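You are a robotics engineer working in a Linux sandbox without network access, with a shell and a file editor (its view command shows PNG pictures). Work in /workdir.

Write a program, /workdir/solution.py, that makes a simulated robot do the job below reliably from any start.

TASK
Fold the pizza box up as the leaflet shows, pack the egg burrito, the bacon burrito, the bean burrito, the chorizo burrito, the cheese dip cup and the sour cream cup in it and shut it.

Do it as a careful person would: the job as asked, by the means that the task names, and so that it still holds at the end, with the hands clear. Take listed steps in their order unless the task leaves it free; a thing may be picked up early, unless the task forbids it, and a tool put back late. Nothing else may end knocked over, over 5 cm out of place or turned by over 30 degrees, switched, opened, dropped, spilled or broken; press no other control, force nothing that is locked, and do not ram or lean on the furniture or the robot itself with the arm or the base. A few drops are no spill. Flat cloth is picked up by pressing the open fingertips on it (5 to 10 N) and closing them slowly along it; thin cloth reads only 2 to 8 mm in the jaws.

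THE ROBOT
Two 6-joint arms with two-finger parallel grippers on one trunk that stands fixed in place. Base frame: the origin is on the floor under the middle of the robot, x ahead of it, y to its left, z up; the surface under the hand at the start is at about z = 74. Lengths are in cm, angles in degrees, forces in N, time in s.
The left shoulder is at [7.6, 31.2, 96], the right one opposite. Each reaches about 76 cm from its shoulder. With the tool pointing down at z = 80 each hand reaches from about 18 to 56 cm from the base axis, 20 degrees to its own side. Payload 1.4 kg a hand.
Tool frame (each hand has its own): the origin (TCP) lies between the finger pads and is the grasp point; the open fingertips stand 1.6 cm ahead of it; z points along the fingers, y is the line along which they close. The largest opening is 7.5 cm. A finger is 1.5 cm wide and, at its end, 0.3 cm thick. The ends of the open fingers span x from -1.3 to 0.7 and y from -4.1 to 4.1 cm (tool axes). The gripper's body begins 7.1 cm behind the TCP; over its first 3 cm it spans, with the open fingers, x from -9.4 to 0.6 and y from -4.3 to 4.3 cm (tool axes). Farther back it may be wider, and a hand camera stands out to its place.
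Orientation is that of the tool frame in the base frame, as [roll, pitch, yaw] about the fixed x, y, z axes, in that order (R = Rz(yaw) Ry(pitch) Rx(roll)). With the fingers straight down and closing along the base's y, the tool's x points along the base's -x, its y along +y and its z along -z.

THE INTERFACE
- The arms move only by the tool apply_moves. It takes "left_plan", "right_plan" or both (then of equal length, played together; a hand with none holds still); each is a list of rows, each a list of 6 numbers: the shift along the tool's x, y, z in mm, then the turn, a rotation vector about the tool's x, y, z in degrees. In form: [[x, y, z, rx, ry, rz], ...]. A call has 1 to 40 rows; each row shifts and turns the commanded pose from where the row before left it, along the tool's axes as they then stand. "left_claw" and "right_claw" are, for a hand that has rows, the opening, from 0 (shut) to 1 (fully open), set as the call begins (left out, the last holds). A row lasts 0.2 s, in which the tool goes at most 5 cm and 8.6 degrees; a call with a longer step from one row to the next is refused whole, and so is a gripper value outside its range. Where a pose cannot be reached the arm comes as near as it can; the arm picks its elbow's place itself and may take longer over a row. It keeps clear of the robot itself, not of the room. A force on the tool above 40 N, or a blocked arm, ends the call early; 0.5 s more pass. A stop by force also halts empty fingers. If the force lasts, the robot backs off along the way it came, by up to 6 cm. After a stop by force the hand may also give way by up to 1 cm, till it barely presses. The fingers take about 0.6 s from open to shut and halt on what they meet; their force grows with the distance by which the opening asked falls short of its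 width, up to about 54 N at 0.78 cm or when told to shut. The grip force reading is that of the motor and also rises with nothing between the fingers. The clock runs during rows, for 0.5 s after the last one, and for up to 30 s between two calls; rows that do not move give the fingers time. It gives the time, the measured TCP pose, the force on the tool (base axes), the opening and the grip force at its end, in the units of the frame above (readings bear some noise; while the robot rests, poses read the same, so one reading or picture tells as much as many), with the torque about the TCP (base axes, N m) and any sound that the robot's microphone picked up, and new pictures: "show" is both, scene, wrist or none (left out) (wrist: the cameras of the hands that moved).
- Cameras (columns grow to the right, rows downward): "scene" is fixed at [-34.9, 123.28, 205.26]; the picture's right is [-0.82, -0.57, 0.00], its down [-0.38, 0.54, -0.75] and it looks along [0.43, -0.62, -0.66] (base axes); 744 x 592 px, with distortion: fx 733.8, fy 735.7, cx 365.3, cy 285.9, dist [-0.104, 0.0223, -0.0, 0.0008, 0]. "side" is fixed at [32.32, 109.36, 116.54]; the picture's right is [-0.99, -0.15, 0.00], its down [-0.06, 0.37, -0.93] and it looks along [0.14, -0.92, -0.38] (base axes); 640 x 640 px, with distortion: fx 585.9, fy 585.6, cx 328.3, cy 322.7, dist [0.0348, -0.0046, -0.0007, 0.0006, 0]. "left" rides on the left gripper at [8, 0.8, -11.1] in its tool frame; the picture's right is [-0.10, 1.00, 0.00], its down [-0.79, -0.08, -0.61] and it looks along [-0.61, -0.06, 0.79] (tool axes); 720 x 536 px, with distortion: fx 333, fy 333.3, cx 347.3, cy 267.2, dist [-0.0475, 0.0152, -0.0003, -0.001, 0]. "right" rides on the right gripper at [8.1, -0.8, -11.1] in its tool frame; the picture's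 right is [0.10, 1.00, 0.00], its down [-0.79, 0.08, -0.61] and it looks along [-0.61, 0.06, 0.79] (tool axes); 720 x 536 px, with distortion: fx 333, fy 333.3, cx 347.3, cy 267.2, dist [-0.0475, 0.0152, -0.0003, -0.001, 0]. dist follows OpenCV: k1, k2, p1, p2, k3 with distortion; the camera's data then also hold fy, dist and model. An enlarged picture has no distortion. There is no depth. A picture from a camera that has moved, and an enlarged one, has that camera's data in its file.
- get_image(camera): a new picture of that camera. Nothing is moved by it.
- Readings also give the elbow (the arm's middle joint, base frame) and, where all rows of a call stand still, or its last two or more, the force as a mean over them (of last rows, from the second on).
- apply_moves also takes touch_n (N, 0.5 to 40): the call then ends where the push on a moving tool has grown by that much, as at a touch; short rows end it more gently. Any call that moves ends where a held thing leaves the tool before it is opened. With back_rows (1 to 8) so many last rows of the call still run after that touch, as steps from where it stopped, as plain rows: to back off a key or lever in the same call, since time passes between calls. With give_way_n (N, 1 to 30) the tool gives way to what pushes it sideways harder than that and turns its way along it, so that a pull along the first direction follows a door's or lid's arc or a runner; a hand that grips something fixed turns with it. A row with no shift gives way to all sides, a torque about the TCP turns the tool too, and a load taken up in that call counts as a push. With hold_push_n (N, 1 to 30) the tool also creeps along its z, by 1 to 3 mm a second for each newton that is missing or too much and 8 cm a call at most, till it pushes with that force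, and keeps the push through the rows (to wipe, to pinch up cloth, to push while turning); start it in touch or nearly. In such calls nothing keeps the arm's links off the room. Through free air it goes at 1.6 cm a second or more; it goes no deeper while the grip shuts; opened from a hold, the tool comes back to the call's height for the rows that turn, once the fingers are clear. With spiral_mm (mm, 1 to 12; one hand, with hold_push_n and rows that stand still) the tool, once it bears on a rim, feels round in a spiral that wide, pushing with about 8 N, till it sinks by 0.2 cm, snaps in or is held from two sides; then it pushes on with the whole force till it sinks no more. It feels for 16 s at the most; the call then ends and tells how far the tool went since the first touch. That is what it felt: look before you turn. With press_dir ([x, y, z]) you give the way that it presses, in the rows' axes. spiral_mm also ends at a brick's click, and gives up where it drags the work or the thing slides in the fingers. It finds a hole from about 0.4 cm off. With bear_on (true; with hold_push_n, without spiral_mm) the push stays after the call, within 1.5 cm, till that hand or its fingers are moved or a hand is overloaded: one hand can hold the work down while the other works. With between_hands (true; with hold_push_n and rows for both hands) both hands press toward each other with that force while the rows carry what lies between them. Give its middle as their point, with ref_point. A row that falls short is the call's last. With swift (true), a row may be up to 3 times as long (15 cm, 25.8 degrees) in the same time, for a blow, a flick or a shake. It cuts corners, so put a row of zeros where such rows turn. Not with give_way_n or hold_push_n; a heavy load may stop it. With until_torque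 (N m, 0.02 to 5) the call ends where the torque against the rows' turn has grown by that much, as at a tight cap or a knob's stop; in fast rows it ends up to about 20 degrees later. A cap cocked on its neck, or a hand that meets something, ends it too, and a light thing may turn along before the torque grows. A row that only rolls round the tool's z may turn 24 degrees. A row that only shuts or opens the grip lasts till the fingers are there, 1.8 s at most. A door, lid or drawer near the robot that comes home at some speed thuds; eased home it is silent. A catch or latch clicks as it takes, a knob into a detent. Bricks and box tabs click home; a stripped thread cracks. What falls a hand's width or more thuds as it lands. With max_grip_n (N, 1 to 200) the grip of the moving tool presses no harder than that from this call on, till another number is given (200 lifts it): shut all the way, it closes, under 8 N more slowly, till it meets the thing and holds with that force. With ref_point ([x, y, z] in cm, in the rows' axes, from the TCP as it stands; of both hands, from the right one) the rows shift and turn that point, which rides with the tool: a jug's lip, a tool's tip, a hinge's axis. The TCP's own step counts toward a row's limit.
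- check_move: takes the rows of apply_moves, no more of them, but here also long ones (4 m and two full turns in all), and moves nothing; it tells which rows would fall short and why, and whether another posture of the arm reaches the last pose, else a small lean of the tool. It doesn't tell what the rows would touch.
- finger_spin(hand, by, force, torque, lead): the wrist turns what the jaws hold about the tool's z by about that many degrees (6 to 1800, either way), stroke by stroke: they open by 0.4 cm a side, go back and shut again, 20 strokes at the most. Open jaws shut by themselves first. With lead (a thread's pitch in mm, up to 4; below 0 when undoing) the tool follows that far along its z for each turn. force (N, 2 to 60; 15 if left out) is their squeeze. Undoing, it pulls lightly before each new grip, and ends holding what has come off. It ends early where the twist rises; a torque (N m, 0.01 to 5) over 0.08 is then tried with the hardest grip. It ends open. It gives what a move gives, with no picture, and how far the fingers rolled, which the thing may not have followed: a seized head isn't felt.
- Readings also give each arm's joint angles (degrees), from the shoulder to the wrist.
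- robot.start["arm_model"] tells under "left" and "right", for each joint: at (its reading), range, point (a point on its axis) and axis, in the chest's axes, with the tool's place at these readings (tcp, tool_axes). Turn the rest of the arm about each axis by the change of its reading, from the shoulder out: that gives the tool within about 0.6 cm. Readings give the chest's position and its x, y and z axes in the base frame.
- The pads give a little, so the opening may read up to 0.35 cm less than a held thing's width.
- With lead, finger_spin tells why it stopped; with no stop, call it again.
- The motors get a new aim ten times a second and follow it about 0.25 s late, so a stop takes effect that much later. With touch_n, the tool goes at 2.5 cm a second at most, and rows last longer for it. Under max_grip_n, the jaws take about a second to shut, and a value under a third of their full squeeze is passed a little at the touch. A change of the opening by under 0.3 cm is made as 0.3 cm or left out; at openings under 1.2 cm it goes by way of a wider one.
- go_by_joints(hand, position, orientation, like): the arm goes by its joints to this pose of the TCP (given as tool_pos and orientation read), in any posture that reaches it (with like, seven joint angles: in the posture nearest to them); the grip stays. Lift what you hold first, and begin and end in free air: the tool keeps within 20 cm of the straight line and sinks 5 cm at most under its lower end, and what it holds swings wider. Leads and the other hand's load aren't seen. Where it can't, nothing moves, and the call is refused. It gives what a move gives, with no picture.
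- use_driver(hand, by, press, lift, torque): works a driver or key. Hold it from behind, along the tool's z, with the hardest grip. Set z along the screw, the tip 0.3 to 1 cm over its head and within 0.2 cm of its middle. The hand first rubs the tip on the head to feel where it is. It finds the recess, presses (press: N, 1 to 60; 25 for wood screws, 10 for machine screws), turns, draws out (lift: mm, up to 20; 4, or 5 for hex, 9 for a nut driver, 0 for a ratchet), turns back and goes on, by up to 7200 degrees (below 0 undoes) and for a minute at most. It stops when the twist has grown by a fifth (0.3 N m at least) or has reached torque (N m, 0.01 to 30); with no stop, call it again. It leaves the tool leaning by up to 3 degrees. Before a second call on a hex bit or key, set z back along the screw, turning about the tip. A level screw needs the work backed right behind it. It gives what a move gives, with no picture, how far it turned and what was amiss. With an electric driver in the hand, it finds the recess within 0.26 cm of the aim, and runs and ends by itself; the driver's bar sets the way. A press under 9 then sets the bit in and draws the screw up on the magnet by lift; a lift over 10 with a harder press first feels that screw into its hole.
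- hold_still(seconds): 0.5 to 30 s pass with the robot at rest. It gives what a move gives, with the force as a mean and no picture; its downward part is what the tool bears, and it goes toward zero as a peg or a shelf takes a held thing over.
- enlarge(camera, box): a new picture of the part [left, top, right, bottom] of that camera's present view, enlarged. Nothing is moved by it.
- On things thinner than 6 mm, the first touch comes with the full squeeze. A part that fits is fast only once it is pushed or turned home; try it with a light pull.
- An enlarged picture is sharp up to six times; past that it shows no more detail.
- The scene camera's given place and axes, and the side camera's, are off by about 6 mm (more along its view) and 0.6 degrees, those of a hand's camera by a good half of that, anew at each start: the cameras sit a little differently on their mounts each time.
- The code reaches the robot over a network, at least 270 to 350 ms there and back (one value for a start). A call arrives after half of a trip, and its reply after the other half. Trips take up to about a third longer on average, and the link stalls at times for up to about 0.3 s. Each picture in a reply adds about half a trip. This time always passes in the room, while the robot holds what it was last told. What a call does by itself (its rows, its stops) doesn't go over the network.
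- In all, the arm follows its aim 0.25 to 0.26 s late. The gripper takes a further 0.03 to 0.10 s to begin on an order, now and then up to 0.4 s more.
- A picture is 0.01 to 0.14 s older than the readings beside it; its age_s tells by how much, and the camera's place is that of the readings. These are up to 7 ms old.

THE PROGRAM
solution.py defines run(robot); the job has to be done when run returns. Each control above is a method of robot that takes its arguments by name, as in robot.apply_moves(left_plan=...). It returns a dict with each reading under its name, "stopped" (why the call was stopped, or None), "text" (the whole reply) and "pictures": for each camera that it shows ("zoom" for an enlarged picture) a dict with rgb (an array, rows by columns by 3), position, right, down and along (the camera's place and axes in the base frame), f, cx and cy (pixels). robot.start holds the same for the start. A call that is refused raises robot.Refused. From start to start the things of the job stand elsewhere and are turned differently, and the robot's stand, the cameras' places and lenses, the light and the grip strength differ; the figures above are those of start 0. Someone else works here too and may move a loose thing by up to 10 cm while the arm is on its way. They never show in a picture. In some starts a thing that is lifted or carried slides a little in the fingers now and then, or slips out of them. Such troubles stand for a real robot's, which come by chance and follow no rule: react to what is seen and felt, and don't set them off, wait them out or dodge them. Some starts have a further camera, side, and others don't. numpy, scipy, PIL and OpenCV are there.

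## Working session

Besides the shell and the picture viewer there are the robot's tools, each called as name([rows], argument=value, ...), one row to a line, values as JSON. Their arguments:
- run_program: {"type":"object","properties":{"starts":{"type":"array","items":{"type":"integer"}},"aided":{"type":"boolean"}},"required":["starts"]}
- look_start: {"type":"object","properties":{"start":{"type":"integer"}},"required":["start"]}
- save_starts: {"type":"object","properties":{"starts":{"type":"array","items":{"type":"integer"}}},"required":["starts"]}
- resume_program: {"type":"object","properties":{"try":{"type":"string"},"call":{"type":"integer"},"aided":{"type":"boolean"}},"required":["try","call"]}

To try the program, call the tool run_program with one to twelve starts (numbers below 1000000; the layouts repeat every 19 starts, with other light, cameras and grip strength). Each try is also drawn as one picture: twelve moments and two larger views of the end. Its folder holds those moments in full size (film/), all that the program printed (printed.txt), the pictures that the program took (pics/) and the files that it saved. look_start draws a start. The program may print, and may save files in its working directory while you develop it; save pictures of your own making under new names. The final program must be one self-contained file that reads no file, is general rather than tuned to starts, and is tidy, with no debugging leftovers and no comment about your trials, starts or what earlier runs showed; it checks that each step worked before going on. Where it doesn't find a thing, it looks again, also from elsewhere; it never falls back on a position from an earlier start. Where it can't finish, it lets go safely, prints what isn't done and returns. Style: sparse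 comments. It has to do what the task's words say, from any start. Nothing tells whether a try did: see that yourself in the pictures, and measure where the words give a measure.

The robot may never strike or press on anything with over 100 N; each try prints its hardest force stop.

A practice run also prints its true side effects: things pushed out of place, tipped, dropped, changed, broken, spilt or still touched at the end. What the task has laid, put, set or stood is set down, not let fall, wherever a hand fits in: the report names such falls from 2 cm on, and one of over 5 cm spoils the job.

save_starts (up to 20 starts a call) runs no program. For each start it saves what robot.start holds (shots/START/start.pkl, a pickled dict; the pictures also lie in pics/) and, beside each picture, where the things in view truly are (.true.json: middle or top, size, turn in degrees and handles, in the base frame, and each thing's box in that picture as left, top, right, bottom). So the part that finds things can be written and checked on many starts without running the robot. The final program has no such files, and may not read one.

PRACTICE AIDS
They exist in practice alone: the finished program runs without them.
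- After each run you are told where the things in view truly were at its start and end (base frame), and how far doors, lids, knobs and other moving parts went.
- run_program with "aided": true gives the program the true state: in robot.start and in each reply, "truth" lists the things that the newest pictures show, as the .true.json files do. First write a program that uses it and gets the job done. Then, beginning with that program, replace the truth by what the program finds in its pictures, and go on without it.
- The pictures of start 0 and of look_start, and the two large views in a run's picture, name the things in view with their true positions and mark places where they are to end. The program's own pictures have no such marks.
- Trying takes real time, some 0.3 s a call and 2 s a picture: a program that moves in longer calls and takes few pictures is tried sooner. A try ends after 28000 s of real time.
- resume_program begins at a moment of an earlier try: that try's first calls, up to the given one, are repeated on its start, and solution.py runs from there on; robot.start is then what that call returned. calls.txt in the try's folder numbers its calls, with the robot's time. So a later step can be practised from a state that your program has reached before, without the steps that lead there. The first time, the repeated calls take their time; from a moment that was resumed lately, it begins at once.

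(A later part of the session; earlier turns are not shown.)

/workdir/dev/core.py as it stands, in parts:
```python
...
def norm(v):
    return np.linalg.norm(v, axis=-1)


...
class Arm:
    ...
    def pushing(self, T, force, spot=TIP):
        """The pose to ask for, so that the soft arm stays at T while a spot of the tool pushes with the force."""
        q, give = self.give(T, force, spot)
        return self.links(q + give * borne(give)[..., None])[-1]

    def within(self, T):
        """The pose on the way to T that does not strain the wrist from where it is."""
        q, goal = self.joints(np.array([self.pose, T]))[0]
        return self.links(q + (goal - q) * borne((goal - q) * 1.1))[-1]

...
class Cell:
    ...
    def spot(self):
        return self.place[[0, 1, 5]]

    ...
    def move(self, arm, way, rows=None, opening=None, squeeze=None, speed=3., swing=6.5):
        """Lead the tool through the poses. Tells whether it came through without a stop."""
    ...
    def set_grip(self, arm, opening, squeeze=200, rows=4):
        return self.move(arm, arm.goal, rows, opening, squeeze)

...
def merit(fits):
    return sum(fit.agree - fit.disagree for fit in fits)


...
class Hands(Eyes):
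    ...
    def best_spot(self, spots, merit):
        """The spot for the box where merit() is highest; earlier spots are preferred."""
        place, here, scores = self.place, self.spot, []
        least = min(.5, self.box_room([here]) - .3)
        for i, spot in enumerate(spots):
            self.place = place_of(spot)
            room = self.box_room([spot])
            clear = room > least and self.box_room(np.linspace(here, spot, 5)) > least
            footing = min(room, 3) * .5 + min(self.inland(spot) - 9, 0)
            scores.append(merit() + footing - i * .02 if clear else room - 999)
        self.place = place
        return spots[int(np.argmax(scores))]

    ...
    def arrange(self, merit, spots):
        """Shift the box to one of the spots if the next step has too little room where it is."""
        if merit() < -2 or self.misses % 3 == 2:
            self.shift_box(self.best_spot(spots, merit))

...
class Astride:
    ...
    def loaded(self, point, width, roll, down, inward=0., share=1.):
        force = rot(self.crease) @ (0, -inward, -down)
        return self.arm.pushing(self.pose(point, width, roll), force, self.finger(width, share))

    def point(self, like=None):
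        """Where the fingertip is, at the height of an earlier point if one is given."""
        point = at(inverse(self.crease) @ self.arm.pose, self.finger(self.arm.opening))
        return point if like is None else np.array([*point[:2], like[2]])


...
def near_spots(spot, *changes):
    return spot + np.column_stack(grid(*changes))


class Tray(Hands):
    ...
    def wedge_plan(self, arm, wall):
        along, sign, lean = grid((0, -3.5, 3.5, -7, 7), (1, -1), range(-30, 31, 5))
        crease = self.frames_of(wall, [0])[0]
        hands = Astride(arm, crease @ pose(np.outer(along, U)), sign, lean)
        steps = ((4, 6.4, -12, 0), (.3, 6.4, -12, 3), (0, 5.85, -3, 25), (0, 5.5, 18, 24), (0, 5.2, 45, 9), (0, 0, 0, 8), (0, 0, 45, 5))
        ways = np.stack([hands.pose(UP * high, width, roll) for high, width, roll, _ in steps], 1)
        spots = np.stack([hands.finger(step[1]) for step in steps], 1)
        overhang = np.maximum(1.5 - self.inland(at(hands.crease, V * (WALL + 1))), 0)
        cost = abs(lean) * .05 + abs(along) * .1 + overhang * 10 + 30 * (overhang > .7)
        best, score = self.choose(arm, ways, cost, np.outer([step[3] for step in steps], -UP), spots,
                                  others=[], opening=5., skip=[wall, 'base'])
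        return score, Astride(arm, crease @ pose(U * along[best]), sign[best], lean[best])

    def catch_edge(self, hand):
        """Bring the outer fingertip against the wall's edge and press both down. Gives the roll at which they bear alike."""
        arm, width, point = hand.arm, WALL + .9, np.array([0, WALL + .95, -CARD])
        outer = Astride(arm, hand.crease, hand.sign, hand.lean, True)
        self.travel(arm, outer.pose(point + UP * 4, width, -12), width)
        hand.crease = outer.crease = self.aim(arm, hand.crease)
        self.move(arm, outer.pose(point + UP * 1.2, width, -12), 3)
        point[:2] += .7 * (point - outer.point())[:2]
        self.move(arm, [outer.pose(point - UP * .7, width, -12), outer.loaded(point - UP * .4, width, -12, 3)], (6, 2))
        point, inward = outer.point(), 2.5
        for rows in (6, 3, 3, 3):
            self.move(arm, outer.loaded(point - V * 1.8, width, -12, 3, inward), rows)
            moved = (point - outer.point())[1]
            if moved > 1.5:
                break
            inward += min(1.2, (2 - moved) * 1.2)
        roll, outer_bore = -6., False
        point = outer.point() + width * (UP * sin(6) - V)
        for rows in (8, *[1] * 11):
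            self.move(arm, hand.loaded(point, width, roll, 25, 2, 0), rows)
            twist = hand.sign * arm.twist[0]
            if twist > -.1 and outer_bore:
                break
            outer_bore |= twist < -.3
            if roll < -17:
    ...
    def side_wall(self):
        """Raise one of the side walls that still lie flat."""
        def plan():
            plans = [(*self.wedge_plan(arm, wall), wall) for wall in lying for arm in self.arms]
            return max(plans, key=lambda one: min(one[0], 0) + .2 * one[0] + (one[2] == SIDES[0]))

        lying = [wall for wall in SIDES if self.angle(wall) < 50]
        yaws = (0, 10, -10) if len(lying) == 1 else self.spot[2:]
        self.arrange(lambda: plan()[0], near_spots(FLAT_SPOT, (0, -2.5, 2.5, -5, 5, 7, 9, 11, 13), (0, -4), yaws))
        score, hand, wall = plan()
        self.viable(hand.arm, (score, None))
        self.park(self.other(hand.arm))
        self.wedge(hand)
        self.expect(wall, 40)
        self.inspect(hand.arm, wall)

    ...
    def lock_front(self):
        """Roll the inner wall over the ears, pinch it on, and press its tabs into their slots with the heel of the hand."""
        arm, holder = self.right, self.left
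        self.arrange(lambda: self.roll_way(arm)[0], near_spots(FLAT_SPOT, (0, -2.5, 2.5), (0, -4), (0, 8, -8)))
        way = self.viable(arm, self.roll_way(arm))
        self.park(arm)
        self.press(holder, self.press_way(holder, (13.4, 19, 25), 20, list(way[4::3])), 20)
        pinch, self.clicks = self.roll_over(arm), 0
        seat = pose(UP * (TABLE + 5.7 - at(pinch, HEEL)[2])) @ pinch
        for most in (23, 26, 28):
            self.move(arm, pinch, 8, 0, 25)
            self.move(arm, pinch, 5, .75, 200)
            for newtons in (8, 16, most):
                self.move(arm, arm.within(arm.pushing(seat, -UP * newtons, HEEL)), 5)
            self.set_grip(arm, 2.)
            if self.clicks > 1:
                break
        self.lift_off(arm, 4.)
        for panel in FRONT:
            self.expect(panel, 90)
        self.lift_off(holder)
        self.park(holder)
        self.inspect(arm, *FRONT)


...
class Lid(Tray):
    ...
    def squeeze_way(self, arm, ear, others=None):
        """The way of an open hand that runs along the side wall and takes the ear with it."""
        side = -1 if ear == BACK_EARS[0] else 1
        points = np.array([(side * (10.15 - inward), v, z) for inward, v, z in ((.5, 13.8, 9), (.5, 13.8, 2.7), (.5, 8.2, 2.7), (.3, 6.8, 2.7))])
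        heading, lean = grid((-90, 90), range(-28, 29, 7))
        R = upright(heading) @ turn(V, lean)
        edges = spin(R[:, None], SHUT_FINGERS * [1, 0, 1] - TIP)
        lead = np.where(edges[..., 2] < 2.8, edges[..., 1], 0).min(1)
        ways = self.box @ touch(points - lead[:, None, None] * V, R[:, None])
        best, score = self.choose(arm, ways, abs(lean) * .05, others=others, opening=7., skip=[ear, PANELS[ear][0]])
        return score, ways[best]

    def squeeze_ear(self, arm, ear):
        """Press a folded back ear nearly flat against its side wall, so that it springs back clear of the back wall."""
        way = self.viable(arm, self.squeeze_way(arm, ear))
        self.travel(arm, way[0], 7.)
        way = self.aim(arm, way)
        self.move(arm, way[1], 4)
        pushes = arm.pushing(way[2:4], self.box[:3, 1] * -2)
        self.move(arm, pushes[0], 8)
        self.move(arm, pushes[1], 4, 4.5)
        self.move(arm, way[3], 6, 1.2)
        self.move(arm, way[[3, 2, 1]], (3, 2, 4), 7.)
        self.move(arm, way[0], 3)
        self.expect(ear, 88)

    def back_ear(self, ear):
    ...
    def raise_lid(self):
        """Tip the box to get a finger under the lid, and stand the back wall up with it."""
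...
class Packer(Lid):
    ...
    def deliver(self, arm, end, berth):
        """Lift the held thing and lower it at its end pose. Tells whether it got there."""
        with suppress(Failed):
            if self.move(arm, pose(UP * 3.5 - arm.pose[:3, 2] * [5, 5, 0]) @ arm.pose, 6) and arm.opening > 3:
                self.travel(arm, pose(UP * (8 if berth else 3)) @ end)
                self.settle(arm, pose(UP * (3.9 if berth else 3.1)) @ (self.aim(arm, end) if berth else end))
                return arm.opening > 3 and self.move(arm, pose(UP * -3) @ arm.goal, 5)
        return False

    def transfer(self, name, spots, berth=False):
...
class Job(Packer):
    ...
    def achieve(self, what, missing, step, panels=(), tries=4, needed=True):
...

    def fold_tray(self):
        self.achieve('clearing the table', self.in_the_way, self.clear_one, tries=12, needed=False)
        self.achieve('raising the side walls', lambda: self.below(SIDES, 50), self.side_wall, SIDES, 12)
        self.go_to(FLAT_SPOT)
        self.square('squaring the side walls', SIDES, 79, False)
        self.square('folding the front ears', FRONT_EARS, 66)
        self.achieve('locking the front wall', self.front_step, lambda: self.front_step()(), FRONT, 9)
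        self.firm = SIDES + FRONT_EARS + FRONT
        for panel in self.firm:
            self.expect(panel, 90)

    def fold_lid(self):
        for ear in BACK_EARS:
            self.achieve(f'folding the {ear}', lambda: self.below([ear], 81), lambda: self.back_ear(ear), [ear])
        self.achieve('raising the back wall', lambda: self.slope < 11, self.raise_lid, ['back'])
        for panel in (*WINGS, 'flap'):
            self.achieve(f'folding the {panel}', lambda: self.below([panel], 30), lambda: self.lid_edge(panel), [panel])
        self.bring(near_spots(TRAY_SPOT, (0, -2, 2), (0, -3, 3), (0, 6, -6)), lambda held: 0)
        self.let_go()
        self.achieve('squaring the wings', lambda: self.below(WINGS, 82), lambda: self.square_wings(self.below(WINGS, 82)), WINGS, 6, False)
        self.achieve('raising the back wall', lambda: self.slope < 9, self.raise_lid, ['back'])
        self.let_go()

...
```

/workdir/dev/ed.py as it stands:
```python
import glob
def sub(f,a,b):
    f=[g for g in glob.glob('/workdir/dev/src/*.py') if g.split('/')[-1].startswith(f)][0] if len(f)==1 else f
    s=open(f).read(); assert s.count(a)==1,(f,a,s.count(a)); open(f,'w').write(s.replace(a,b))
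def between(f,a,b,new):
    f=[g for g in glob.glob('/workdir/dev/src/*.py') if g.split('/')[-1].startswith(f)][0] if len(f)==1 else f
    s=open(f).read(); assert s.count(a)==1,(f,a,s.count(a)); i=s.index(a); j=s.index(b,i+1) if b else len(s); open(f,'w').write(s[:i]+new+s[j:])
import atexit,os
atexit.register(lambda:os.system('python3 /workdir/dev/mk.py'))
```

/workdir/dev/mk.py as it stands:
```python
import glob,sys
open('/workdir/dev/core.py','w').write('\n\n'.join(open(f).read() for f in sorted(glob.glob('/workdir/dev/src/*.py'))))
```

```bash
cd /workdir; python3 /tmp/w2.py 083 | cut -c1-200 | head -70; cat dev/aid.py | head -120
```

```text
83:19  #82  l ns no  xz=+0.17 xy=-1 z0=0.9 F0=-13 drag=5.7x3 n=6 u=8.6 F=-18 | 0.00/41 0.00/41 7.17/0 5.54/2 0.00/16
83:19  #110 r fs no  xz=+0.00 xy=+1 z0=0.6 F0=-4 drag=2.2x2 n=3 u=11.0 F=-22 | 6.32/8 4.22/0 7.17/0 6.15/14 5.13/9 3.30/0
83:19  #145 r fs OK  xz=-0.09 xy=+1 z0=0.7 F0=-4 drag=3.0x2 n=4 u=10.1 F=-22 | 6.15/9 5.07/12 7.21/0 5.68/0 4.90/4 4.56/13 6.12/0 4.66/20 3.30/20
83:19  #176 r ns no  xz=-0.33 xy=-1 z0=1.0 F0=-9 drag=2.8x1 n=6 u=11.0 F=-21 | 6.05/12 0.58/0 7.17/0 5.47/1 1.29/0
83:19  #213 r ns OK  xz=-0.25 xy=-1 z0=1.0 F0=-8 drag=2.7x1 n=4 u=11.1 F=-22 | 6.32/10 4.32/0 7.14/0 5.58/13 5.00/14 6.15/0 4.79/18 4.18/17 6.15/0 4.76/18 4.05/21 6.26/0 4.76/15 3.09/19
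83:22  #80  r fs OK  xz=-0.25 xy=-1 z0=1.2 F0=-5 drag=2.3x1 n=4 u=10.6 F=-23 | 6.15/9 4.15/0 7.21/0 5.78/9 5.13/9 4.76/12 6.15/0 4.96/20 3.47/14
83:22  #120 l ns OK  xz=-0.09 xy=+1 z0=0.9 F0=-6 drag=2.1x1 n=4 u=11.5 F=-22 | 6.05/10 4.39/0 7.24/0 5.81/3 5.07/5 5.00/14 6.15/0 4.90/14 4.28/22 6.15/0 4.73/17 4.05/21 6.19/0 3.88/7 0.68/25
83:26  #118 l ns OK  xz=-0.41 xy=+1 z0=1.5 F0=-6 drag=2.7x1 n=5 u=10.9 F=-22 | 5.85/5 5.28/11 7.20/0 5.65/2 5.22/8 5.03/15 6.20/0 5.00/20 4.60/19 6.17/0 4.85/20 3.45/16
83:26  #150 r fs no  xz=+0.09 xy=+1 z0=1.1 F0=-5 drag=1.6x2 n=4 u=11.6 F=-23 | 6.40/6 4.35/0 7.22/0 5.88/16 5.25/14 4.75/14 6.20/0 4.85/24 0.65/0
83:26  #194 r fs OK  xz=+0.00 xy=+1 z0=1.1 F0=-5 drag=1.7x2 n=4 u=11.5 F=-23 | 5.70/8 0.28/17 7.20/0 5.53/0 0.30/33
83:28  #84  l fs no  xz=-0.33 xy=+1 z0=1.3 F0=-6 drag=1.5x1 n=3 u=11.5 F=-23 | 6.26/7 4.13/0 7.17/0 5.56/11 1.78/0
83:28  #121 l fs no  xz=-0.33 xy=+1 z0=1.3 F0=-6 drag=2.5x2 n=4 u=10.4 F=-23 | 6.05/14 3.53/0 7.14/0 5.67/0 5.00/2 1.19/0
83:28  #147 r fs no  xz=+0.09 xy=+1 z0=0.6 F0=-4 drag=1.5x1 n=5 u=11.5 F=-22 | 5.60/8 3.67/0 7.17/0 5.39/0 3.08/0
83:28  #182 r fs OK  xz=+0.00 xy=+1 z0=0.6 F0=-4 drag=2.1x1 n=4 u=10.6 F=-23 | 6.16/10 5.00/12 7.14/0 5.39/0 4.72/13 6.19/0 4.72/16 2.52/17
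83:28  #211 r ns no  xz=-0.33 xy=-1 z0=1.1 F0=-9 drag=2.8x1 n=4 u=10.7 F=-22 | 5.32/7 2.06/0 7.21/0 5.42/3 0.00/27
83:28  #246 r ns no  xz=-0.33 xy=-1 z0=1.1 F0=-11 drag=3.2x1 n=5 u=10.6 F=-20 | 5.53/4 0.00/45 7.17/0 5.56/6 0.00/17
83:28  #270 r ns no  xz=-0.33 xy=-1 z0=1.1 F0=-10 drag=3.0x1 n=7 u=10.7 F=-21 | 6.26/4 0.00/33 7.17/0 5.63/2 5.04/0 0.00/0
83:30  #81  r ns OK  xz=-0.17 xy=-1 z0=1.1 F0=-6 drag=2.3x1 n=6 u=11.1 F=-23 | 6.22/11 3.70/0 7.21/0 5.98/15 5.10/8 5.08/15 6.16/0 5.05/20 4.78/21 6.16/0 4.82/15 3.77/13
83:30  #115 r fs OK  xz=+0.09 xy=+1 z0=0.7 F0=-4 drag=1.9x2 n=3 u=11.2 F=-23 | 6.34/10 4.85/0 7.12/0 5.65/12 5.05/1 4.54/12 6.22/1 5.08/22 3.25/14
83:31  #157 l ns OK  xz=-0.09 xy=+1 z0=1.1 F0=-6 drag=2.6x1 n=5 u=10.9 F=-22 | 6.31/6 6.01/12 7.20/0 6.08/15 5.19/12 5.07/13 6.15/0 4.89/18 4.65/19 6.21/0 4.59/16 2.75/19
83:31  #190 l fs OK  xz=-0.33 xy=+1 z0=1.2 F0=-5 drag=3.4x2 n=3 u=9.6 F=-22 | 6.10/17 4.11/0 7.14/0 5.69/1 5.05/5 4.90/16 6.21/0 4.99/15 3.76/15
83:32  #135 r fs OK  xz=+0.09 xy=+1 z0=1.1 F0=-4 drag=2.0x2 n=4 u=11.1 F=-22 | 6.37/5 4.97/0 7.21/0 5.91/9 5.21/12 4.72/14 6.21/0 4.89/19 0.41/3
83:32  #178 l ns OK  xz=-0.09 xy=+1 z0=1.0 F0=-7 drag=2.9x1 n=6 u=10.8 F=-22 | 6.37/6 5.29/9 7.24/0 5.48/1 5.05/14 6.13/0 5.00/21 4.43/19 6.16/0 4.72/20 3.10/20
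83:33  #85  l ns no  xz=-0.41 xy=+1 z0=1.2 F0=-6 drag=3.1x1 n=6 u=10.8 F=-21 | 6.34/9 3.46/0 7.14/0 5.63/8 5.02/1 0.00/31
83:33  #111 l ns no  xz=-0.41 xy=+1 z0=1.2 F0=-6 drag=2.6x1 n=5 u=11.3 F=-21 | 6.34/8 3.33/0 7.14/0 5.86/8 5.06/5 1.76/0
83:33  #136 l fs OK  xz=+0.00 xy=+1 z0=0.8 F0=-5 drag=2.4x2 n=3 u=11.1 F=-22 | 6.11/13 4.32/0 7.17/0 5.89/4 5.09/6 5.06/14 6.24/0 5.02/19 3.87/19
83:33  #179 l ns OK  xz=-0.33 xy=+1 z0=1.2 F0=-6 drag=3.2x1 n=6 u=10.4 F=-22 | 6.34/9 5.18/14 7.17/0 5.44/1 4.99/15 6.18/0 4.90/15 3.07/18
83:34  #101 l ns no  xz=-0.33 xy=+1 z0=1.3 F0=-5 drag=2.9x1 n=6 u=10.7 F=-22 | 6.38/8 3.29/0 7.21/0 6.10/11 5.08/2 0.61/0
83:34  #128 l ns OK  xz=-0.25 xy=+1 z0=1.2 F0=-5 drag=1.9x1 n=7 u=11.9 F=-22 | 6.25/6 4.63/0 7.15/0 5.33/16 4.96/15 6.15/0 4.94/19 4.20/20 6.18/0 4.51/10 0.26/24
83:34  #161 l fs no  xz=-0.33 xy=+1 z0=1.1 F0=-4 drag=1.8x1 n=3 u=11.1 F=-22 | 6.34/9 2.91/0 7.18/0 5.74/11 5.14/6 0.00/14
83:34  #186 l fs OK  xz=-0.17 xy=+1 z0=1.0 F0=-5 drag=1.7x1 n=5 u=11.6 F=-22 | 6.28/7 5.22/8 7.18/0 5.89/1 5.14/7 4.88/14 6.17/0 4.98/21 3.78/13
83:35  #64  r fs no  xz=-0.25 xy=-1 z0=1.2 F0=-5 drag=3.1x2 n=5 u=9.0 F=-24 | 6.26/5 3.67/0 7.17/0 6.02/13 5.07/4 0.44/0
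83:35  #101 r fs OK  xz=-0.17 xy=-1 z0=1.1 F0=-5 drag=2.1x1 n=3 u=11.1 F=-22 | 6.09/6 5.13/16 7.21/0 5.95/2 5.13/1 5.00/17 6.19/0 5.07/20 4.15/20 6.15/0 4.73/16 0.37/4
83:35  #131 l ns no  xz=-0.41 xy=+1 z0=1.1 F0=-11 drag=3.1x1 n=7 u=10.9 F=-20 | 5.41/5 0.00/44 7.21/0 5.95/4 5.03/0 0.03/0
83:35  #171 l ns no  xz=-0.41 xy=+1 z0=1.0 F0=-11 drag=2.9x1 n=6 u=10.9 F=-20 | 6.26/5 0.00/27 7.14/0 5.81/3 5.00/0 0.07/0
83:35  #197 l ns no  xz=-0.41 xy=+1 z0=1.1 F0=-11 drag=2.6x1 n=8 u=11.4 F=-20 | 6.26/4 0.00/2 7.21/0 5.75/1 5.03/0 0.85/0
83:35  #237 l ns no  xz=-0.49 xy=+1 z0=1.2 F0=-12 drag=2.8x1 n=12 u=11.3 F=-20 | 5.47/4 0.00/41 7.17/0 6.02/1 5.00/0 0.00/0
83:35  #269 l ns no  xz=-0.41 xy=+1 z0=1.1 F0=-11 drag=2.8x1 n=11 u=11.2 F=-19 | 5.61/5 0.00/21 7.17/0 5.64/9 4.96/3 0.54/0
83:36  #111 r fs OK  xz=+0.00 xy=-1 z0=0.6 F0=-4 drag=2.2x2 n=4 u=11.1 F=-22 | 6.44/6 5.58/8 7.22/0 6.04/5 5.15/6 5.03/15 6.24/0 5.11/20 3.47/14
83:36  #139 r ns no  xz=+0.00 xy=-1 z0=1.2 F0=-8 drag=3.1x1 n=6 u=10.5 F=-21 | 6.32/6 0.00/14 7.14/0 5.85/4 5.11/5 0.00/40
83:36  #178 r ns no  xz=+0.00 xy=-1 z0=1.1 F0=-8 drag=3.1x1 n=6 u=10.3 F=-21 | 5.50/4 0.00/11 7.14/0
83:36  #204 l ns no  xz=+0.00 xy=+1 z0=1.0 F0=-8 drag=2.8x1 n=5 u=11.0 F=-22 | 6.32/6 4.37/0 7.14/0 5.81/5 5.19/10 5.03/15 6.20/0 5.03/21 4.17/20 5.46/0 1.91/0 0.00/15
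83:36  #262 l ns OK  xz=-0.33 xy=+1 z0=1.3 F0=-7 drag=3.0x1 n=5 u=10.8 F=-21 | 6.36/8 4.99/12 7.22/0 5.73/4 5.03/4 4.80/14 6.20/0 4.64/16 2.92/16
83:37  #81  r fs OK  xz=+0.00 xy=+1 z0=0.8 F0=-4 drag=1.6x2 n=3 u=11.5 F=-22 | 6.40/6 3.72/0 7.10/0 5.51/16 4.84/11 6.11/0 4.97/21 3.98/22 6.19/0 4.63/20 2.65/10
83:37  #113 l ns OK  xz=-0.09 xy=+1 z0=1.2 F0=-8 drag=2.9x1 n=6 u=10.7 F=-22 | 6.27/5 5.28/10 7.20/0 5.64/1 5.12/14 5.04/14 6.11/0 4.97/19 4.45/22 6.21/0 4.76/20 2.68/20
"""practice harness: logging, truth, resume"""
import sys,pickle,glob,time,builtins,copy,traceback
sys.path.insert(0,'/workdir/dev')
import core
from core import *
np.set_printoptions(suppress=True,precision=1,linewidth=200)
TN={'far side':'right side','near side':'left side','far front ear':'right front ear','far back ear':'right back ear','near front ear':'left front ear','near back ear':'left back ear','front':'front wall','top':'wall top','inner':'inner wall','back':'back wall','lid':'lid','far wing':'right lid wing','near wing':'left lid wing','flap':'lid flap'}
SHORT={n:''.join(w[0] for w in n.split()) if ' ' in n else n for n in NAMES}
_log=open('log.txt','w'); _txt=open('text.txt','w')
def log(*a): builtins.print(*a,file=_log,flush=True)
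core.print=lambda *a,**k:(log('PRINT',*a),builtins.print(*a,**k))
def fmt(angles,least=1.5): return ' '.join(f'{SHORT[n]}={a:.0f}' for n,a in zip(NAMES,angles) if abs(a)>least)
class Spy:
    def __init__(s,robot):
        s.r=robot; s.start=robot.start; s.Refused=robot.Refused; s.n=0; s.truth={}; s.fresh=set(); s.take(robot.start); s.cell=None; s.t=robot.start['t']
    def take(s,r):
        if r.get('truth'): s.fresh={t['name'] for t in r['truth']}
        for t in r.get('truth') or []: s.truth[t['name']]=t
        s.t=r.get('t',getattr(s,'t',0)) or getattr(s,'t',0)
    def __getattr__(s,name):
        def call(**k):
            r=getattr(s.r,name)(**k); s.n+=1; s.last=r; s.take(r); builtins.print('#',s.n,name,r['text'],file=_txt,flush=True)
            if name=='apply_moves':
                extra=[l for l in r['text'].split('\n') if l and not l.startswith(('left_','right_','t:','chest','head','left joints','right joints','stops so far'))]
                if extra: log('   TXT',s.n,extra)
            return r
        return call
    def state(s):
        t=s.truth.get('pizza box')
        if not t: return None,None
        return np.array([*t['centre'][:2],74,0,0,t['yaw']],float),np.array([s.truth.get('pizza box '+TN.get(n,''),{}).get('now',0) for n in NAMES],float)
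    def items(s): return {n:np.array([*t['centre'][:2],t.get('yaw',0)],float) for n,t in s.truth.items() if n in SIZES}
class Logged:
    most={}; peek_cam=None; show=None; quiet=False; tag=''; peek=(); mute=0
    def __init__(s,robot,resume=None):
        s.spy=Spy(robot); s.old=None
        if robot.start['t']>0:
            for f in sorted(glob.glob('/workdir/runs/*/state.pkl'))[::-1]:
                S=[]; fh=open(f,'rb')
                try:
                    while 1: S.append(pickle.load(fh))
                except EOFError: pass
                c=[x for x in S if x[0]<=robot.start['t']+.06]
                if c and robot.start['t']-c[-1][0]<8 and all(norm(robot.start[b.name+'_tool_pos']-pos(b.reading))<.3 for b in c[-1][2]['arms']):
                    s.old=c[-1]; log('resumed from',f,c[-1][1]); break
            else: log('resumed without state')
        super().__init__(s.spy); s.spy.cell=s
        if s.old:
            for a,b in zip(s.arms,s.old[2]['arms']): b.__dict__={**a.__dict__,**b.__dict__}
            s.__dict__.update(s.old[2])
        s.spy.n+=resume or 0
        s.fh=open('state.pkl','wb')
    def take_over(s,arm):
        if not s.old or hasattr(s,'fh'): super().take_over(arm)
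    def save(s):
        pickle.dump((s.spy.t,s.spy.n,{k:v for k,v in s.__dict__.items() if k not in('robot','spy','fh','tag','quiet','old','mute','peek','seen','most','peek_cam','show','limit')}),s.fh); s.fh.flush()
    def move(s,arm,*a,**k):
        if s.spy.t>getattr(s,'limit',1e9): raise KeyboardInterrupt('time')
        ok=super().move(arm,*a,**k); s.save(); f=sys._getframe(1); names=[]
        while f and len(names)<2: names.append(f'{f.f_code.co_name}:{f.f_lineno}'); f=f.f_back
        if s.peek and names[0].split(':')[0] in s.peek: cam=s.peek_cam or arm.name; s.robot.get_image(camera=cam); s.record(cam,s.spy.last['pictures'][cam]); s.save(); names[0]+=' ['+s.brief()+']'
        if not s.quiet:
            B=inverse(s.box) if s.place is not None else np.eye(4)
            log(f"#{s.spy.n} {'<'.join(names)} {arm.name[0]} tip={at(B@arm.pose,TIP)} F={rot(B)@arm.force()} w={arm.opening:.2f} g={arm.grip:.0f}"+('' if ok else ' STOP'))
        return ok
    def brief(s):
        pl,an=s.spy.state(); t=s.spy.truth['pizza box']
        return f"{pl[[0,1,5]]} t{t['tilt']} "+fmt([a if 'pizza box '+TN.get(n,'') in s.spy.fresh and (not s.show or n in s.show) else 0 for n,a in zip(NAMES,an)])
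    def record(s,camera,picture,**more):
        arm=getattr(s,camera,None); p=dict(picture); p['rgb']=cv2.imencode('.jpg',p['rgb'],[cv2.IMWRITE_JPEG_QUALITY,97,cv2.IMWRITE_JPEG_SAMPLING_FACTOR,cv2.IMWRITE_JPEG_SAMPLING_FACTOR_444])[1]
        pickle.dump(dict(n=s.spy.n,camera=camera,picture=p,reading=arm and arm.reading,shift=arm and arm.shift,opening=arm and arm.opening,force=arm and arm.force(),truth=s.spy.state(),fresh=s.spy.fresh,items=s.spy.items(),raw=s.spy.truth.get('pizza box'),**more),open(f'look_{s.spy.n:04d}.pkl','wb'))
def load(run,pat='*'):
    for f in sorted(glob.glob(f'/workdir/runs/{run}*/look_{pat}.pkl')):
        d=pickle.load(open(f,'rb')); d['picture']['rgb']=cv2.imdecode(d['picture']['rgb'],1); d['file']=f; yield d
_find=core.find_item
def _logged_find(view,name,middle,reach,leaflet):
    r=_find(view,name,middle,reach,leaflet)
    if np.max(reach)<13: log(f'   FIND {name} {reach} {r[0]} like={r[1]:.2f} el={unit(pos(view.camera())-(*middle[:2],77))[2]:.2f} was {middle}')
    return r
core.find_item=_logged_find
class J(Logged,Job):
    limit=2900
    def view(s,arm):
        v=super().view(arm); s.seen=s.spy.n; s.both=getattr(s,'both',set())|s.spy.fresh
        s.record(arm.name,s.spy.last['pictures'][arm.name],place=None if s.place is None else s.place.copy(),angles=s.angles.copy(),firm=s.firm,known=dict(s.items),arms=copy.deepcopy(s.arms)); s.save(); return v
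    def true_text(s):
        pl,an=s.spy.state()
        if pl is None: return ''
        an=[a if 'pizza box '+TN.get(n,'') in s.spy.fresh else 0 for n,a in zip(NAMES,an)]
        return f" | TRUE {pl[[0,1,5]]} t{s.spy.truth['pizza box']['tilt']} {fmt(an)}"
    def match(s,*a):
        f=super().match(*a); s.fitted=[(int(x.agree),int(x.disagree)) for x in f]; return f
    def aim(s,arm,way,*a):
        try: return super().aim(arm,way,*a)
        finally: s.save(); log(f'#{s.seen} AIM {arm.name[0]} {s.fitted} {s.spot} b={arm.bias} {fmt(s.angles)}'+s.true_text())
    def inspect(s,arm,*panels):
        s.both=set(); n=s.spy.n; before=(s.place.copy(),s.angles.copy()); super().inspect(arm,*panels); s.spy.fresh=s.both; s.save()
        pickle.dump((n,s.spy.n,panels,before,s.spy.state(),s.both),open(f'insp_{s.spy.n:04d}.pkl','wb'))
        log(f'#{s.seen} LOOK {arm.name[0]} {s.fitted} {s.spot} b={arm.bias} {fmt(s.angles)}'+s.true_text())
    def tune(s,views):
        ok=super().tune(views); log('TUNE',ok,len(views),s.spot,*[f'{a.offsets} {a.shift} {a.white*100}' for a in s.arms],s.true_text()); return ok
    def confirm(s,name,guess,*a):
        ok=super().confirm(name,guess,*a); log(f'#{s.seen} CONFIRM',name,ok,guess,s.items.get(name),'| TRUE',s.spy.items().get(name)); s.save(); return ok
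    def choose(s,arm,ways,*a,**k):
        b,sc=super().choose(arm,ways,*a,**k); f=sys._getframe(1)
        if f.f_code.co_name=='pick_way': f=f.f_back
        if s.mute or f.f_code.co_name in('park','watch','overlook') and sc>-20: return b,sc
        R=rot(ways[b,min(1,ways.shape[1]-1)]); log(f'   choose {f.f_code.co_name} {arm.name[0]} {sc:.1f} z={np.round(R[:,2],2).tolist()} x={np.round(R[:,0],2).tolist()}'); return b,sc
    def best_spot(s,*a):
        s.mute=1; r=super().best_spot(*a); s.mute=0; log('   spot',r); return r
    def transfer_plan(s,name,*a):
        r=super().transfer_plan(name,*a); G=flat(*s.items[name])@r[1]; log(f'   transfer {name} {r[0].name} ease={s.ease(name):.1f} z={G[:3,2].round(2).tolist()} roll={G[2,1]:.2f} from {s.items[name]} to {r[2]} | TRUE {s.spy.items().get(name)}'); return r
    def transfer(s,name,*a):
        try: return super().transfer(name,*a)
        finally:
            s.robot.get_image(camera='scene'); t=s.spy.truth.get(name,{}); log(f'#{s.spy.n} PUT {name} {s.items.get(name)} | TRUE {t.get("centre")} {t.get("yaw")} t{t.get("tilt")}'); s.save()
    def achieve(s,what,missing,step,*a,**k):
        def logged():
            log(f'STEP {what} #{s.spy.n} t={s.spy.t:.0f} cpu={time.process_time():.0f}'); count[0]+=1
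            if count[0]>s.most.get(what.split()[0],99): raise KeyboardInterrupt(what)
```

```bash
cd /workdir; cat dev/lab.py; cat /tmp/w2.py; cat /tmp/w3.py
```

```text
"""offline planning helper"""
import sys,time; sys.path.insert(0,'/workdir/dev')
from core import *
np.set_printoptions(suppress=True,precision=1,linewidth=200)
def leaf(x,y,a): return (flat(x,y,a)@pose(R=turn(V,-60))@pose((15.5,0,0)),np.array([15.5,21.3,.3]))
class Off(Job):
    def __init__(s,place,up=(),foot=(60,0,0),**angles):
        s.left,s.right=s.arms=Arm('left'),Arm('right'); s.items={}; s.leaflet=leaf(*foot); s.angles=np.zeros(len(NAMES)); s.random=np.random.default_rng(0); s.firm=(); s.packed=[]; s.edge=(0,15); s.misses=0; s.clicks=0
        s.place=place_of(place)
        for a in s.arms: a.aim=a.reading=pose((27,46*a.side,100),DOWN)
        for n in up: s.expect(n,90)
        for n,a in angles.items(): s.expect(n.replace('_',' '),a)
    def why(s,arm,way,opening=0,skip=()):
        q,slack=arm.joints(way); m,r=arm.balls(q,opening)
        print('q',q[[0,len(q)//2,-1]].round().tolist()); print('slack',slack); print('bar',block_gap(m,r,CROSSBAR)); print('table',(m[...,4:,2]-r[4:]).min(-1)-74); print('leaf',block_gap(m,r,s.leaflet))
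        for n,b in zip([n for n in NAMES if n not in skip],s.panel_blocks(skip)):
            g=block_gap(m[...,FINGER_BALLS:,:],r[FINGER_BALLS:],b)
            if g.min()<1: print(n,g)
TRAY=SIDES+FRONT_EARS+FRONT+BACK_EARS
def zx(T): return f'z={np.round(T[:3,2],2).tolist()} x={np.round(T[:3,0],2).tolist()}'
class Dry(Off):
    """follows every command exactly; no pictures"""
    def play(s,arm,aims,options):
        arm.aim=arm.reading=aims[-1]; c=options.get(arm.name+'_claw'); s.n=getattr(s,'n',0)+1
        if c is not None: arm.opening=c*7.5 or (.8 if 'max_grip_n' in options and options['max_grip_n']<100 else 0)
        z=at(np.array(aims),TIP)[:,2].min()-TABLE
        return {'stopped':None}
    def take_over(s,arm): arm.astray=False
    def view(s,arm): return None
    def aim(s,arm,way,panel='base'): s.frame(panel); return way
    def inspect(s,arm,*panels):
        arm.mount=pose((8,0,-11),turn(V,-37)@turn(UP,90)); s.spread(panels); s.overlook(arm,panels,[]); print('  inspect',arm.name,panels,s.spot)
    def choose(s,arm,ways,*a,**k):
        b,sc=super().choose(arm,ways,*a,**k); f=sys._getframe(1)
        if f.f_code.co_name=='pick_way': f=f.f_back
        if sc<0 and not getattr(s,'mute',0): print('   choose',f.f_code.co_name,arm.name,round(sc,1))
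        return b,sc
    def best_spot(s,*a):
        s.mute=1; t=time.time(); r=super().best_spot(*a); s.mute=0; print('   spot',r,round(time.time()-t,1),'s'); return r
    def achieve(s,what,*a,**k): print(what); return super().achieve(what,*a,**k)
def restore(run,call,cls=None):
    import pickle
    fh=open(f'/workdir/runs/{run}/state.pkl','rb'); S=None
    try:
        while 1:
            x=pickle.load(fh)
            if x[1]>call: break
            S=x
    except EOFError: pass
    s=(cls or Off)((38,0,0)); s.__dict__.update(S[2]); return s
import re,glob,sys
import numpy as np
def num(s): return [float(x) for x in s.replace(',',' ').split()]
rows=[]
for d in sorted(glob.glob('/workdir/runs/0[78]*_start*')):
    if d.split('/')[-1][:3]<sys.argv[1]: continue
    try: L=open(d+'/log.txt').read().split('\n')
    except: continue
    i=0
    while i<len(L):
        if L[i].startswith('STEP raising the side'):
            j=i+1
            while j<len(L) and not L[j].startswith(('STEP','STAGE')): j+=1
            seg=L[i:j]; ch=[l for l in seg if 'choose wedge_plan' in l]
            w=[l for l in seg if re.match(r'#\d+ catch_edge',l)]
            W=[l for l in seg if re.match(r'#\d+ wedge',l)]
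            if w and W:
                arm=re.search(r' ([lr]) tip',w[0]).group(1)
                T=lambda l:num(re.search(r'tip=\[(.*?)\]',l).group(1)); F=lambda l:num(re.search(r'F=\[(.*?)\]',l).group(1))
                c=max([l for l in ch[-4:] if f'wedge_plan {arm} ' in l],key=lambda l:float(l.split()[3]))
                z=num(re.search(r'z=\[(.*?)\]',c).group(1)); x=num(re.search(r'x=\[(.*?)\]',c).group(1))
                look=[l for l in seg if 'LOOK' in l][-1]; side='fs' if T(w[0])[0]>0 else 'ns'
                m=re.search(side+r'=(\d+)',look.split('TRUE')[0]); a=int(m.group(1)) if m else 0
                s=np.sign(T(w[0])[0])
                drag=[l for l in w[2:] if F(l)[2]>-14]
                wg=' '.join('%s/%s'%re.search(r'w=([\d.]+) g=(\d+)',l).groups() for l in W[:-2])
                print(d.split('/')[-1][1:].replace('_start',':').ljust(6),L[i].split()[5].ljust(4),arm,side,'OK ' if a>50 else 'no ',f'xz={x[2]:+.2f} xy={x[1]:+.0f} z0={T(w[1])[2]:.1f} F0={F(w[1])[2]:.0f} drag={s*(T(w[1])[0]-T(drag[-1])[0]) if drag else 0:.1f}x{len(drag)} n={len(w)-2-len(drag)} u={s*T(w[-1])[0]:.1f} F={F(w[-1])[2]:.0f} |',wg)
            i=j
        else: i+=1
import sys,re,glob,pickle
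sys.path.insert(0,'/workdir/dev')
from core import *
import numpy as np
np.set_printoptions(suppress=True,precision=2,linewidth=200)
def states(d):
    S={}; fh=open(d+'/state.pkl','rb')
    try:
        while 1: t,n,s=pickle.load(fh); S[n]=s
    except EOFError: pass
    return S
def fingers(arm,B,s):
    T=B@arm.pose; out=[]
    for y in (-1,1):
        c=[at(T,np.array([x,y*arm.opening/2,1.6])) for x in (.4,-1.)]
        out.append(min(c,key=lambda p:p[2]))
    out.sort(key=lambda p:-s*p[0]); return out
for spec in sys.argv[1:]:
    run,n0=spec.split('#'); r,st=run.split(':'); d=f'/workdir/runs/0{r}_start{st}'; S=states(d)
    L=open(d+'/log.txt').read().split('\n'); i=[k for k,l in enumerate(L) if l.startswith(f'STEP raising the side walls #{n0} ')][0]
    print('==',spec); B=None
    for l in L[i+1:]:
        if l.startswith('STEP'): break
        m=re.match(r'#(\d+) (catch_edge|wedge)\S* ([lr])',l)
        if m:
            s=S[int(m.group(1))]; arm=s['left' if m.group(3)=='l' else 'right']
            if B is None: B=inverse(box_pose(s['place'])); sg=np.sign(at(B@arm.pose,TIP)[0])
            o,i_=fingers(arm,B,sg)
            print(f"  {m.group(2)[:5]} out {sg*o[0]:.2f} z{o[2]:.2f}  in {sg*i_[0]:.2f} z{i_[2]:.2f} v{o[1]:.1f} w={arm.opening:.2f} g={arm.grip:.0f} tw={arm.twist} F={np.round(rot(B)@arm.force(),1)}")
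```

```bash
cd /workdir; dev/py - <<'EOF'
from ed import *
sub('7',"cost = abs(lean) * .05 + abs(along) * .1 + overhang * 10","cost = np.maximum(abs(lean) * .03, abs(lean) * .15 - .6) + abs(along) * .1 + overhang * 10")
between('7',"        point, inward = outer.point(), 2.5\n","        roll, outer_bore = -6., False","""        point, sink = outer.point(), 0.
        for step in range(1, 8):
            self.move(arm, outer.loaded(point - V * min(.6 * step, 1.8) - UP * sink, width, -12, 3, .8 * step), 3)
            _, out, up = outer.point() - point
            if out < -1.5:
                break
            sink += max(up - .05, 0)
""")
sub('7',"""        yaws = (0, 10, -10) if len(lying) == 1 else self.spot[2:]
        self.arrange(lambda: plan()[0], near_spots(FLAT_SPOT, (0, -2.5, 2.5, -5, 5, 7, 9, 11, 13), (0, -4), yaws))
""","""        yaws = (0, 12, -12, 24, -24) if len(lying) == 1 else self.spot[2:]
        self.arrange(lambda: plan()[0], near_spots(FLAT_SPOT, (0, -2.5, 2.5, -5, 5, 7, 9, 11, 13), (0, -4, 5), yaws))
""")
sub('6',"scores.append(merit() + footing - i * .02 if clear else room - 999)","""tried = self.misses > 1 and norm((spot - here) / [1, 1, 2]) < 3
            scores.append(merit() + footing - tried - i / len(spots) if clear else room - 999)""")
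sub('7',"""            self.move(arm, pinch, 8, 0, 25)
            self.move(arm, pinch, 5, .75, 200)
            for newtons in (8, 16, most):
                self.move(arm, arm.within(arm.pushing(seat, -UP * newtons, HEEL)), 5)
            self.set_grip(arm, 2.)
""","""            with suppress(Failed):
                self.move(arm, pinch, 8, 0, 25)
                self.move(arm, pinch, 5, .75, 200)
                for newtons, squeeze in ((8, 20), (16, 16), (most, 12)):
                    self.move(arm, arm.within(arm.pushing(seat, -UP * newtons, HEEL)), 5, .75, squeeze)
                self.set_grip(arm, 2.)
""")
sub('8',"(.3, 6.8, 2.7)","(.3, 7.3, 2.7)")
sub('8',"self.box[:3, 1] * -2)","self.box[:3, 1] * -1.5)")
sub('z',"""        self.achieve('raising the back wall', lambda: self.slope < 11, self.raise_lid, ['back'])
""","""        self.achieve('raising the back wall', lambda: self.slope < 15, self.back_wall, ['back'])
""")
sub('z',"""    def fold_tray(self):""","""    def back_wall(self):
        \"\"\"A back wall that did not come up has met an ear.\"\"\"
        for ear in BACK_EARS if self.misses else ():
            self.back_ear(ear)
        self.raise_lid()

    def fold_tray(self):""")
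sub('z',"self.side_wall, SIDES, 12)","self.side_wall, SIDES, 24)")
EOF
grep -l "did not get" runs/083*/log.txt; for s in 22 31 32 34 19 26 30 33 36; do echo == $s; dev/lg 083_start$s 0:9999 'transfer |PUT|PRINT (packing)|held thing' | cut -c1-220 | grep -B3 -A1 "did not get" ; done
```

```text
runs/083_start26/log.txt
runs/083_start30/log.txt
runs/083_start31/log.txt
runs/083_start32/log.txt
runs/083_start34/log.txt
runs/083_start36/log.txt
== 22
== 31
== 32
 transfer bean burrito right ease=1.5 z=[0.0, 0.0, -1.0] roll=0.00 from [43.8 -43.5 91.5] to [35.7 -12.9 0.4] | TRUE [43.6 -43.4 -90. ]
 TXT 779 ['stopped in row 6 (right hand): the held thing left the tool; the commanded pose is now the measured one']
#785 PUT bean burrito [43. -42.8 93.3] | TRUE [43.3, -43.4, 75.8] -88.0 t0
PRINT packing the bean burrito: the bean burrito did not get to its place
 transfer bean burrito right ease=1.5 z=[0.0, 0.0, -1.0] roll=0.00 from [43. -42.8 93.3] to [35.9 -12.8 -0.3] | TRUE [43.3 -43.4 -88. ]
== 34
 transfer bacon burrito right ease=1.5 z=[0.0, 0.0, -1.0] roll=0.00 from [37.6 -46.9 19.7] to [36. -8.7 0.3] | TRUE [37.7 -46.9 18. ]
 TXT 610 ['stopped in row 6 (right hand): the held thing left the tool; the commanded pose is now the measured one']
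#616 PUT bacon burrito [38.5 -47.6 20.8] | TRUE [38.1, -47.5, 75.8] 20.0 t0
PRINT packing the bacon burrito: the bacon burrito did not get to its place
 transfer bacon burrito right ease=1.5 z=[0.0, 0.0, -1.0] roll=0.00 from [38.5 -47.6 20.8] to [36.3 -8.6 0.2] | TRUE [38.1 -47.5 20. ]
== 19
== 26
#704 PUT bacon burrito [35.8 -8.4 -0. ] | TRUE [34.7, -9.0, 76.1] 179.0 t0
 transfer bean burrito right ease=1.5 z=[0.0, 0.0, -1.0] roll=0.00 from [44. -54. 30.] to [35.8 -13. -0.1] | TRUE [42.1 -54.3 -149. ]
#738 PUT bean burrito [34.5 -50.8 26.6] | TRUE [33.0, -51.0, 75.8] -150.0 t0
PRINT packing the bean burrito: the bean burrito did not get to its place
 transfer bean burrito right ease=1.5 z=[0.0, 0.0, -1.0] roll=0.00 from [34.5 -50.8 26.6] to [35.9 -12.8 -0.5] | TRUE [33. -51. -150.]
== 30
 transfer bacon burrito right ease=1.5 z=[0.0, 0.0, -1.0] roll=0.00 from [50. -38. 90.] to [36. -8.7 -0.1] | TRUE [49.4 -36.8 -89. ]
 TXT 598 ['stopped in row 6 (right hand): the held thing left the tool; the commanded pose is now the measured one']
#604 PUT bacon burrito [49.2 -34.5 76.5] | TRUE [48.1, -33.5, 75.8] -105.0 t0
PRINT packing the bacon burrito: the bacon burrito did not get to its place
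 transfer bacon burrito right ease=1.5 z=[0.0, 0.0, -1.0] roll=0.00 from [49.2 -34.5 76.5] to [36.1 -8.9 -0.3] | TRUE [48.1 -33.5 -105. ]
== 33
== 36
 transfer bacon burrito right ease=1.5 z=[0.0, 0.0, -1.0] roll=0.00 from [37. -48. 109.9] to [36.3 -8.5 0.2] | TRUE [38.4 -47.5 -70. ]
 TXT 687 ['stopped in row 6 (right hand): the held thing left the tool; the commanded pose is now the measured one']
#695 PUT bacon burrito [39.2 -43.8 111.7] | TRUE [40.2, -43.0, 75.8] -63.0 t0
PRINT packing the bacon burrito: the bacon burrito did not get to its place
 transfer bacon burrito right ease=1.5 z=[0.0, 0.0, -1.0] roll=0.00 from [39.2 -43.8 111.7] to [36.3 -8.3 -0.3] | TRUE [40.2 -43. -63. ]
--
 transfer bean burrito right ease=1.4 z=[0.1, -0.01, -0.99] roll=0.00 from [49.6 -52.1 171.9] to [36.4 -13. 0.1] | TRUE [50. -52.6 -3. ]
 TXT 727 ['stopped in row 5 (right hand): the held thing left the tool; the commanded pose is now the measured one']
#735 PUT bean burrito [47.9 -52.2 -3.9] | TRUE [48.5, -51.5, 75.8] -6.0 t0
PRINT packing the bean burrito: the bean burrito did not get to its place
 transfer bean burrito right ease=1.5 z=[0.1, -0.01, -0.99] roll=0.00 from [47.9 -52.2 -3.9] to [36.4 -12.4 -0.4] | TRUE [48.5 -51.5 -6. ]
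```

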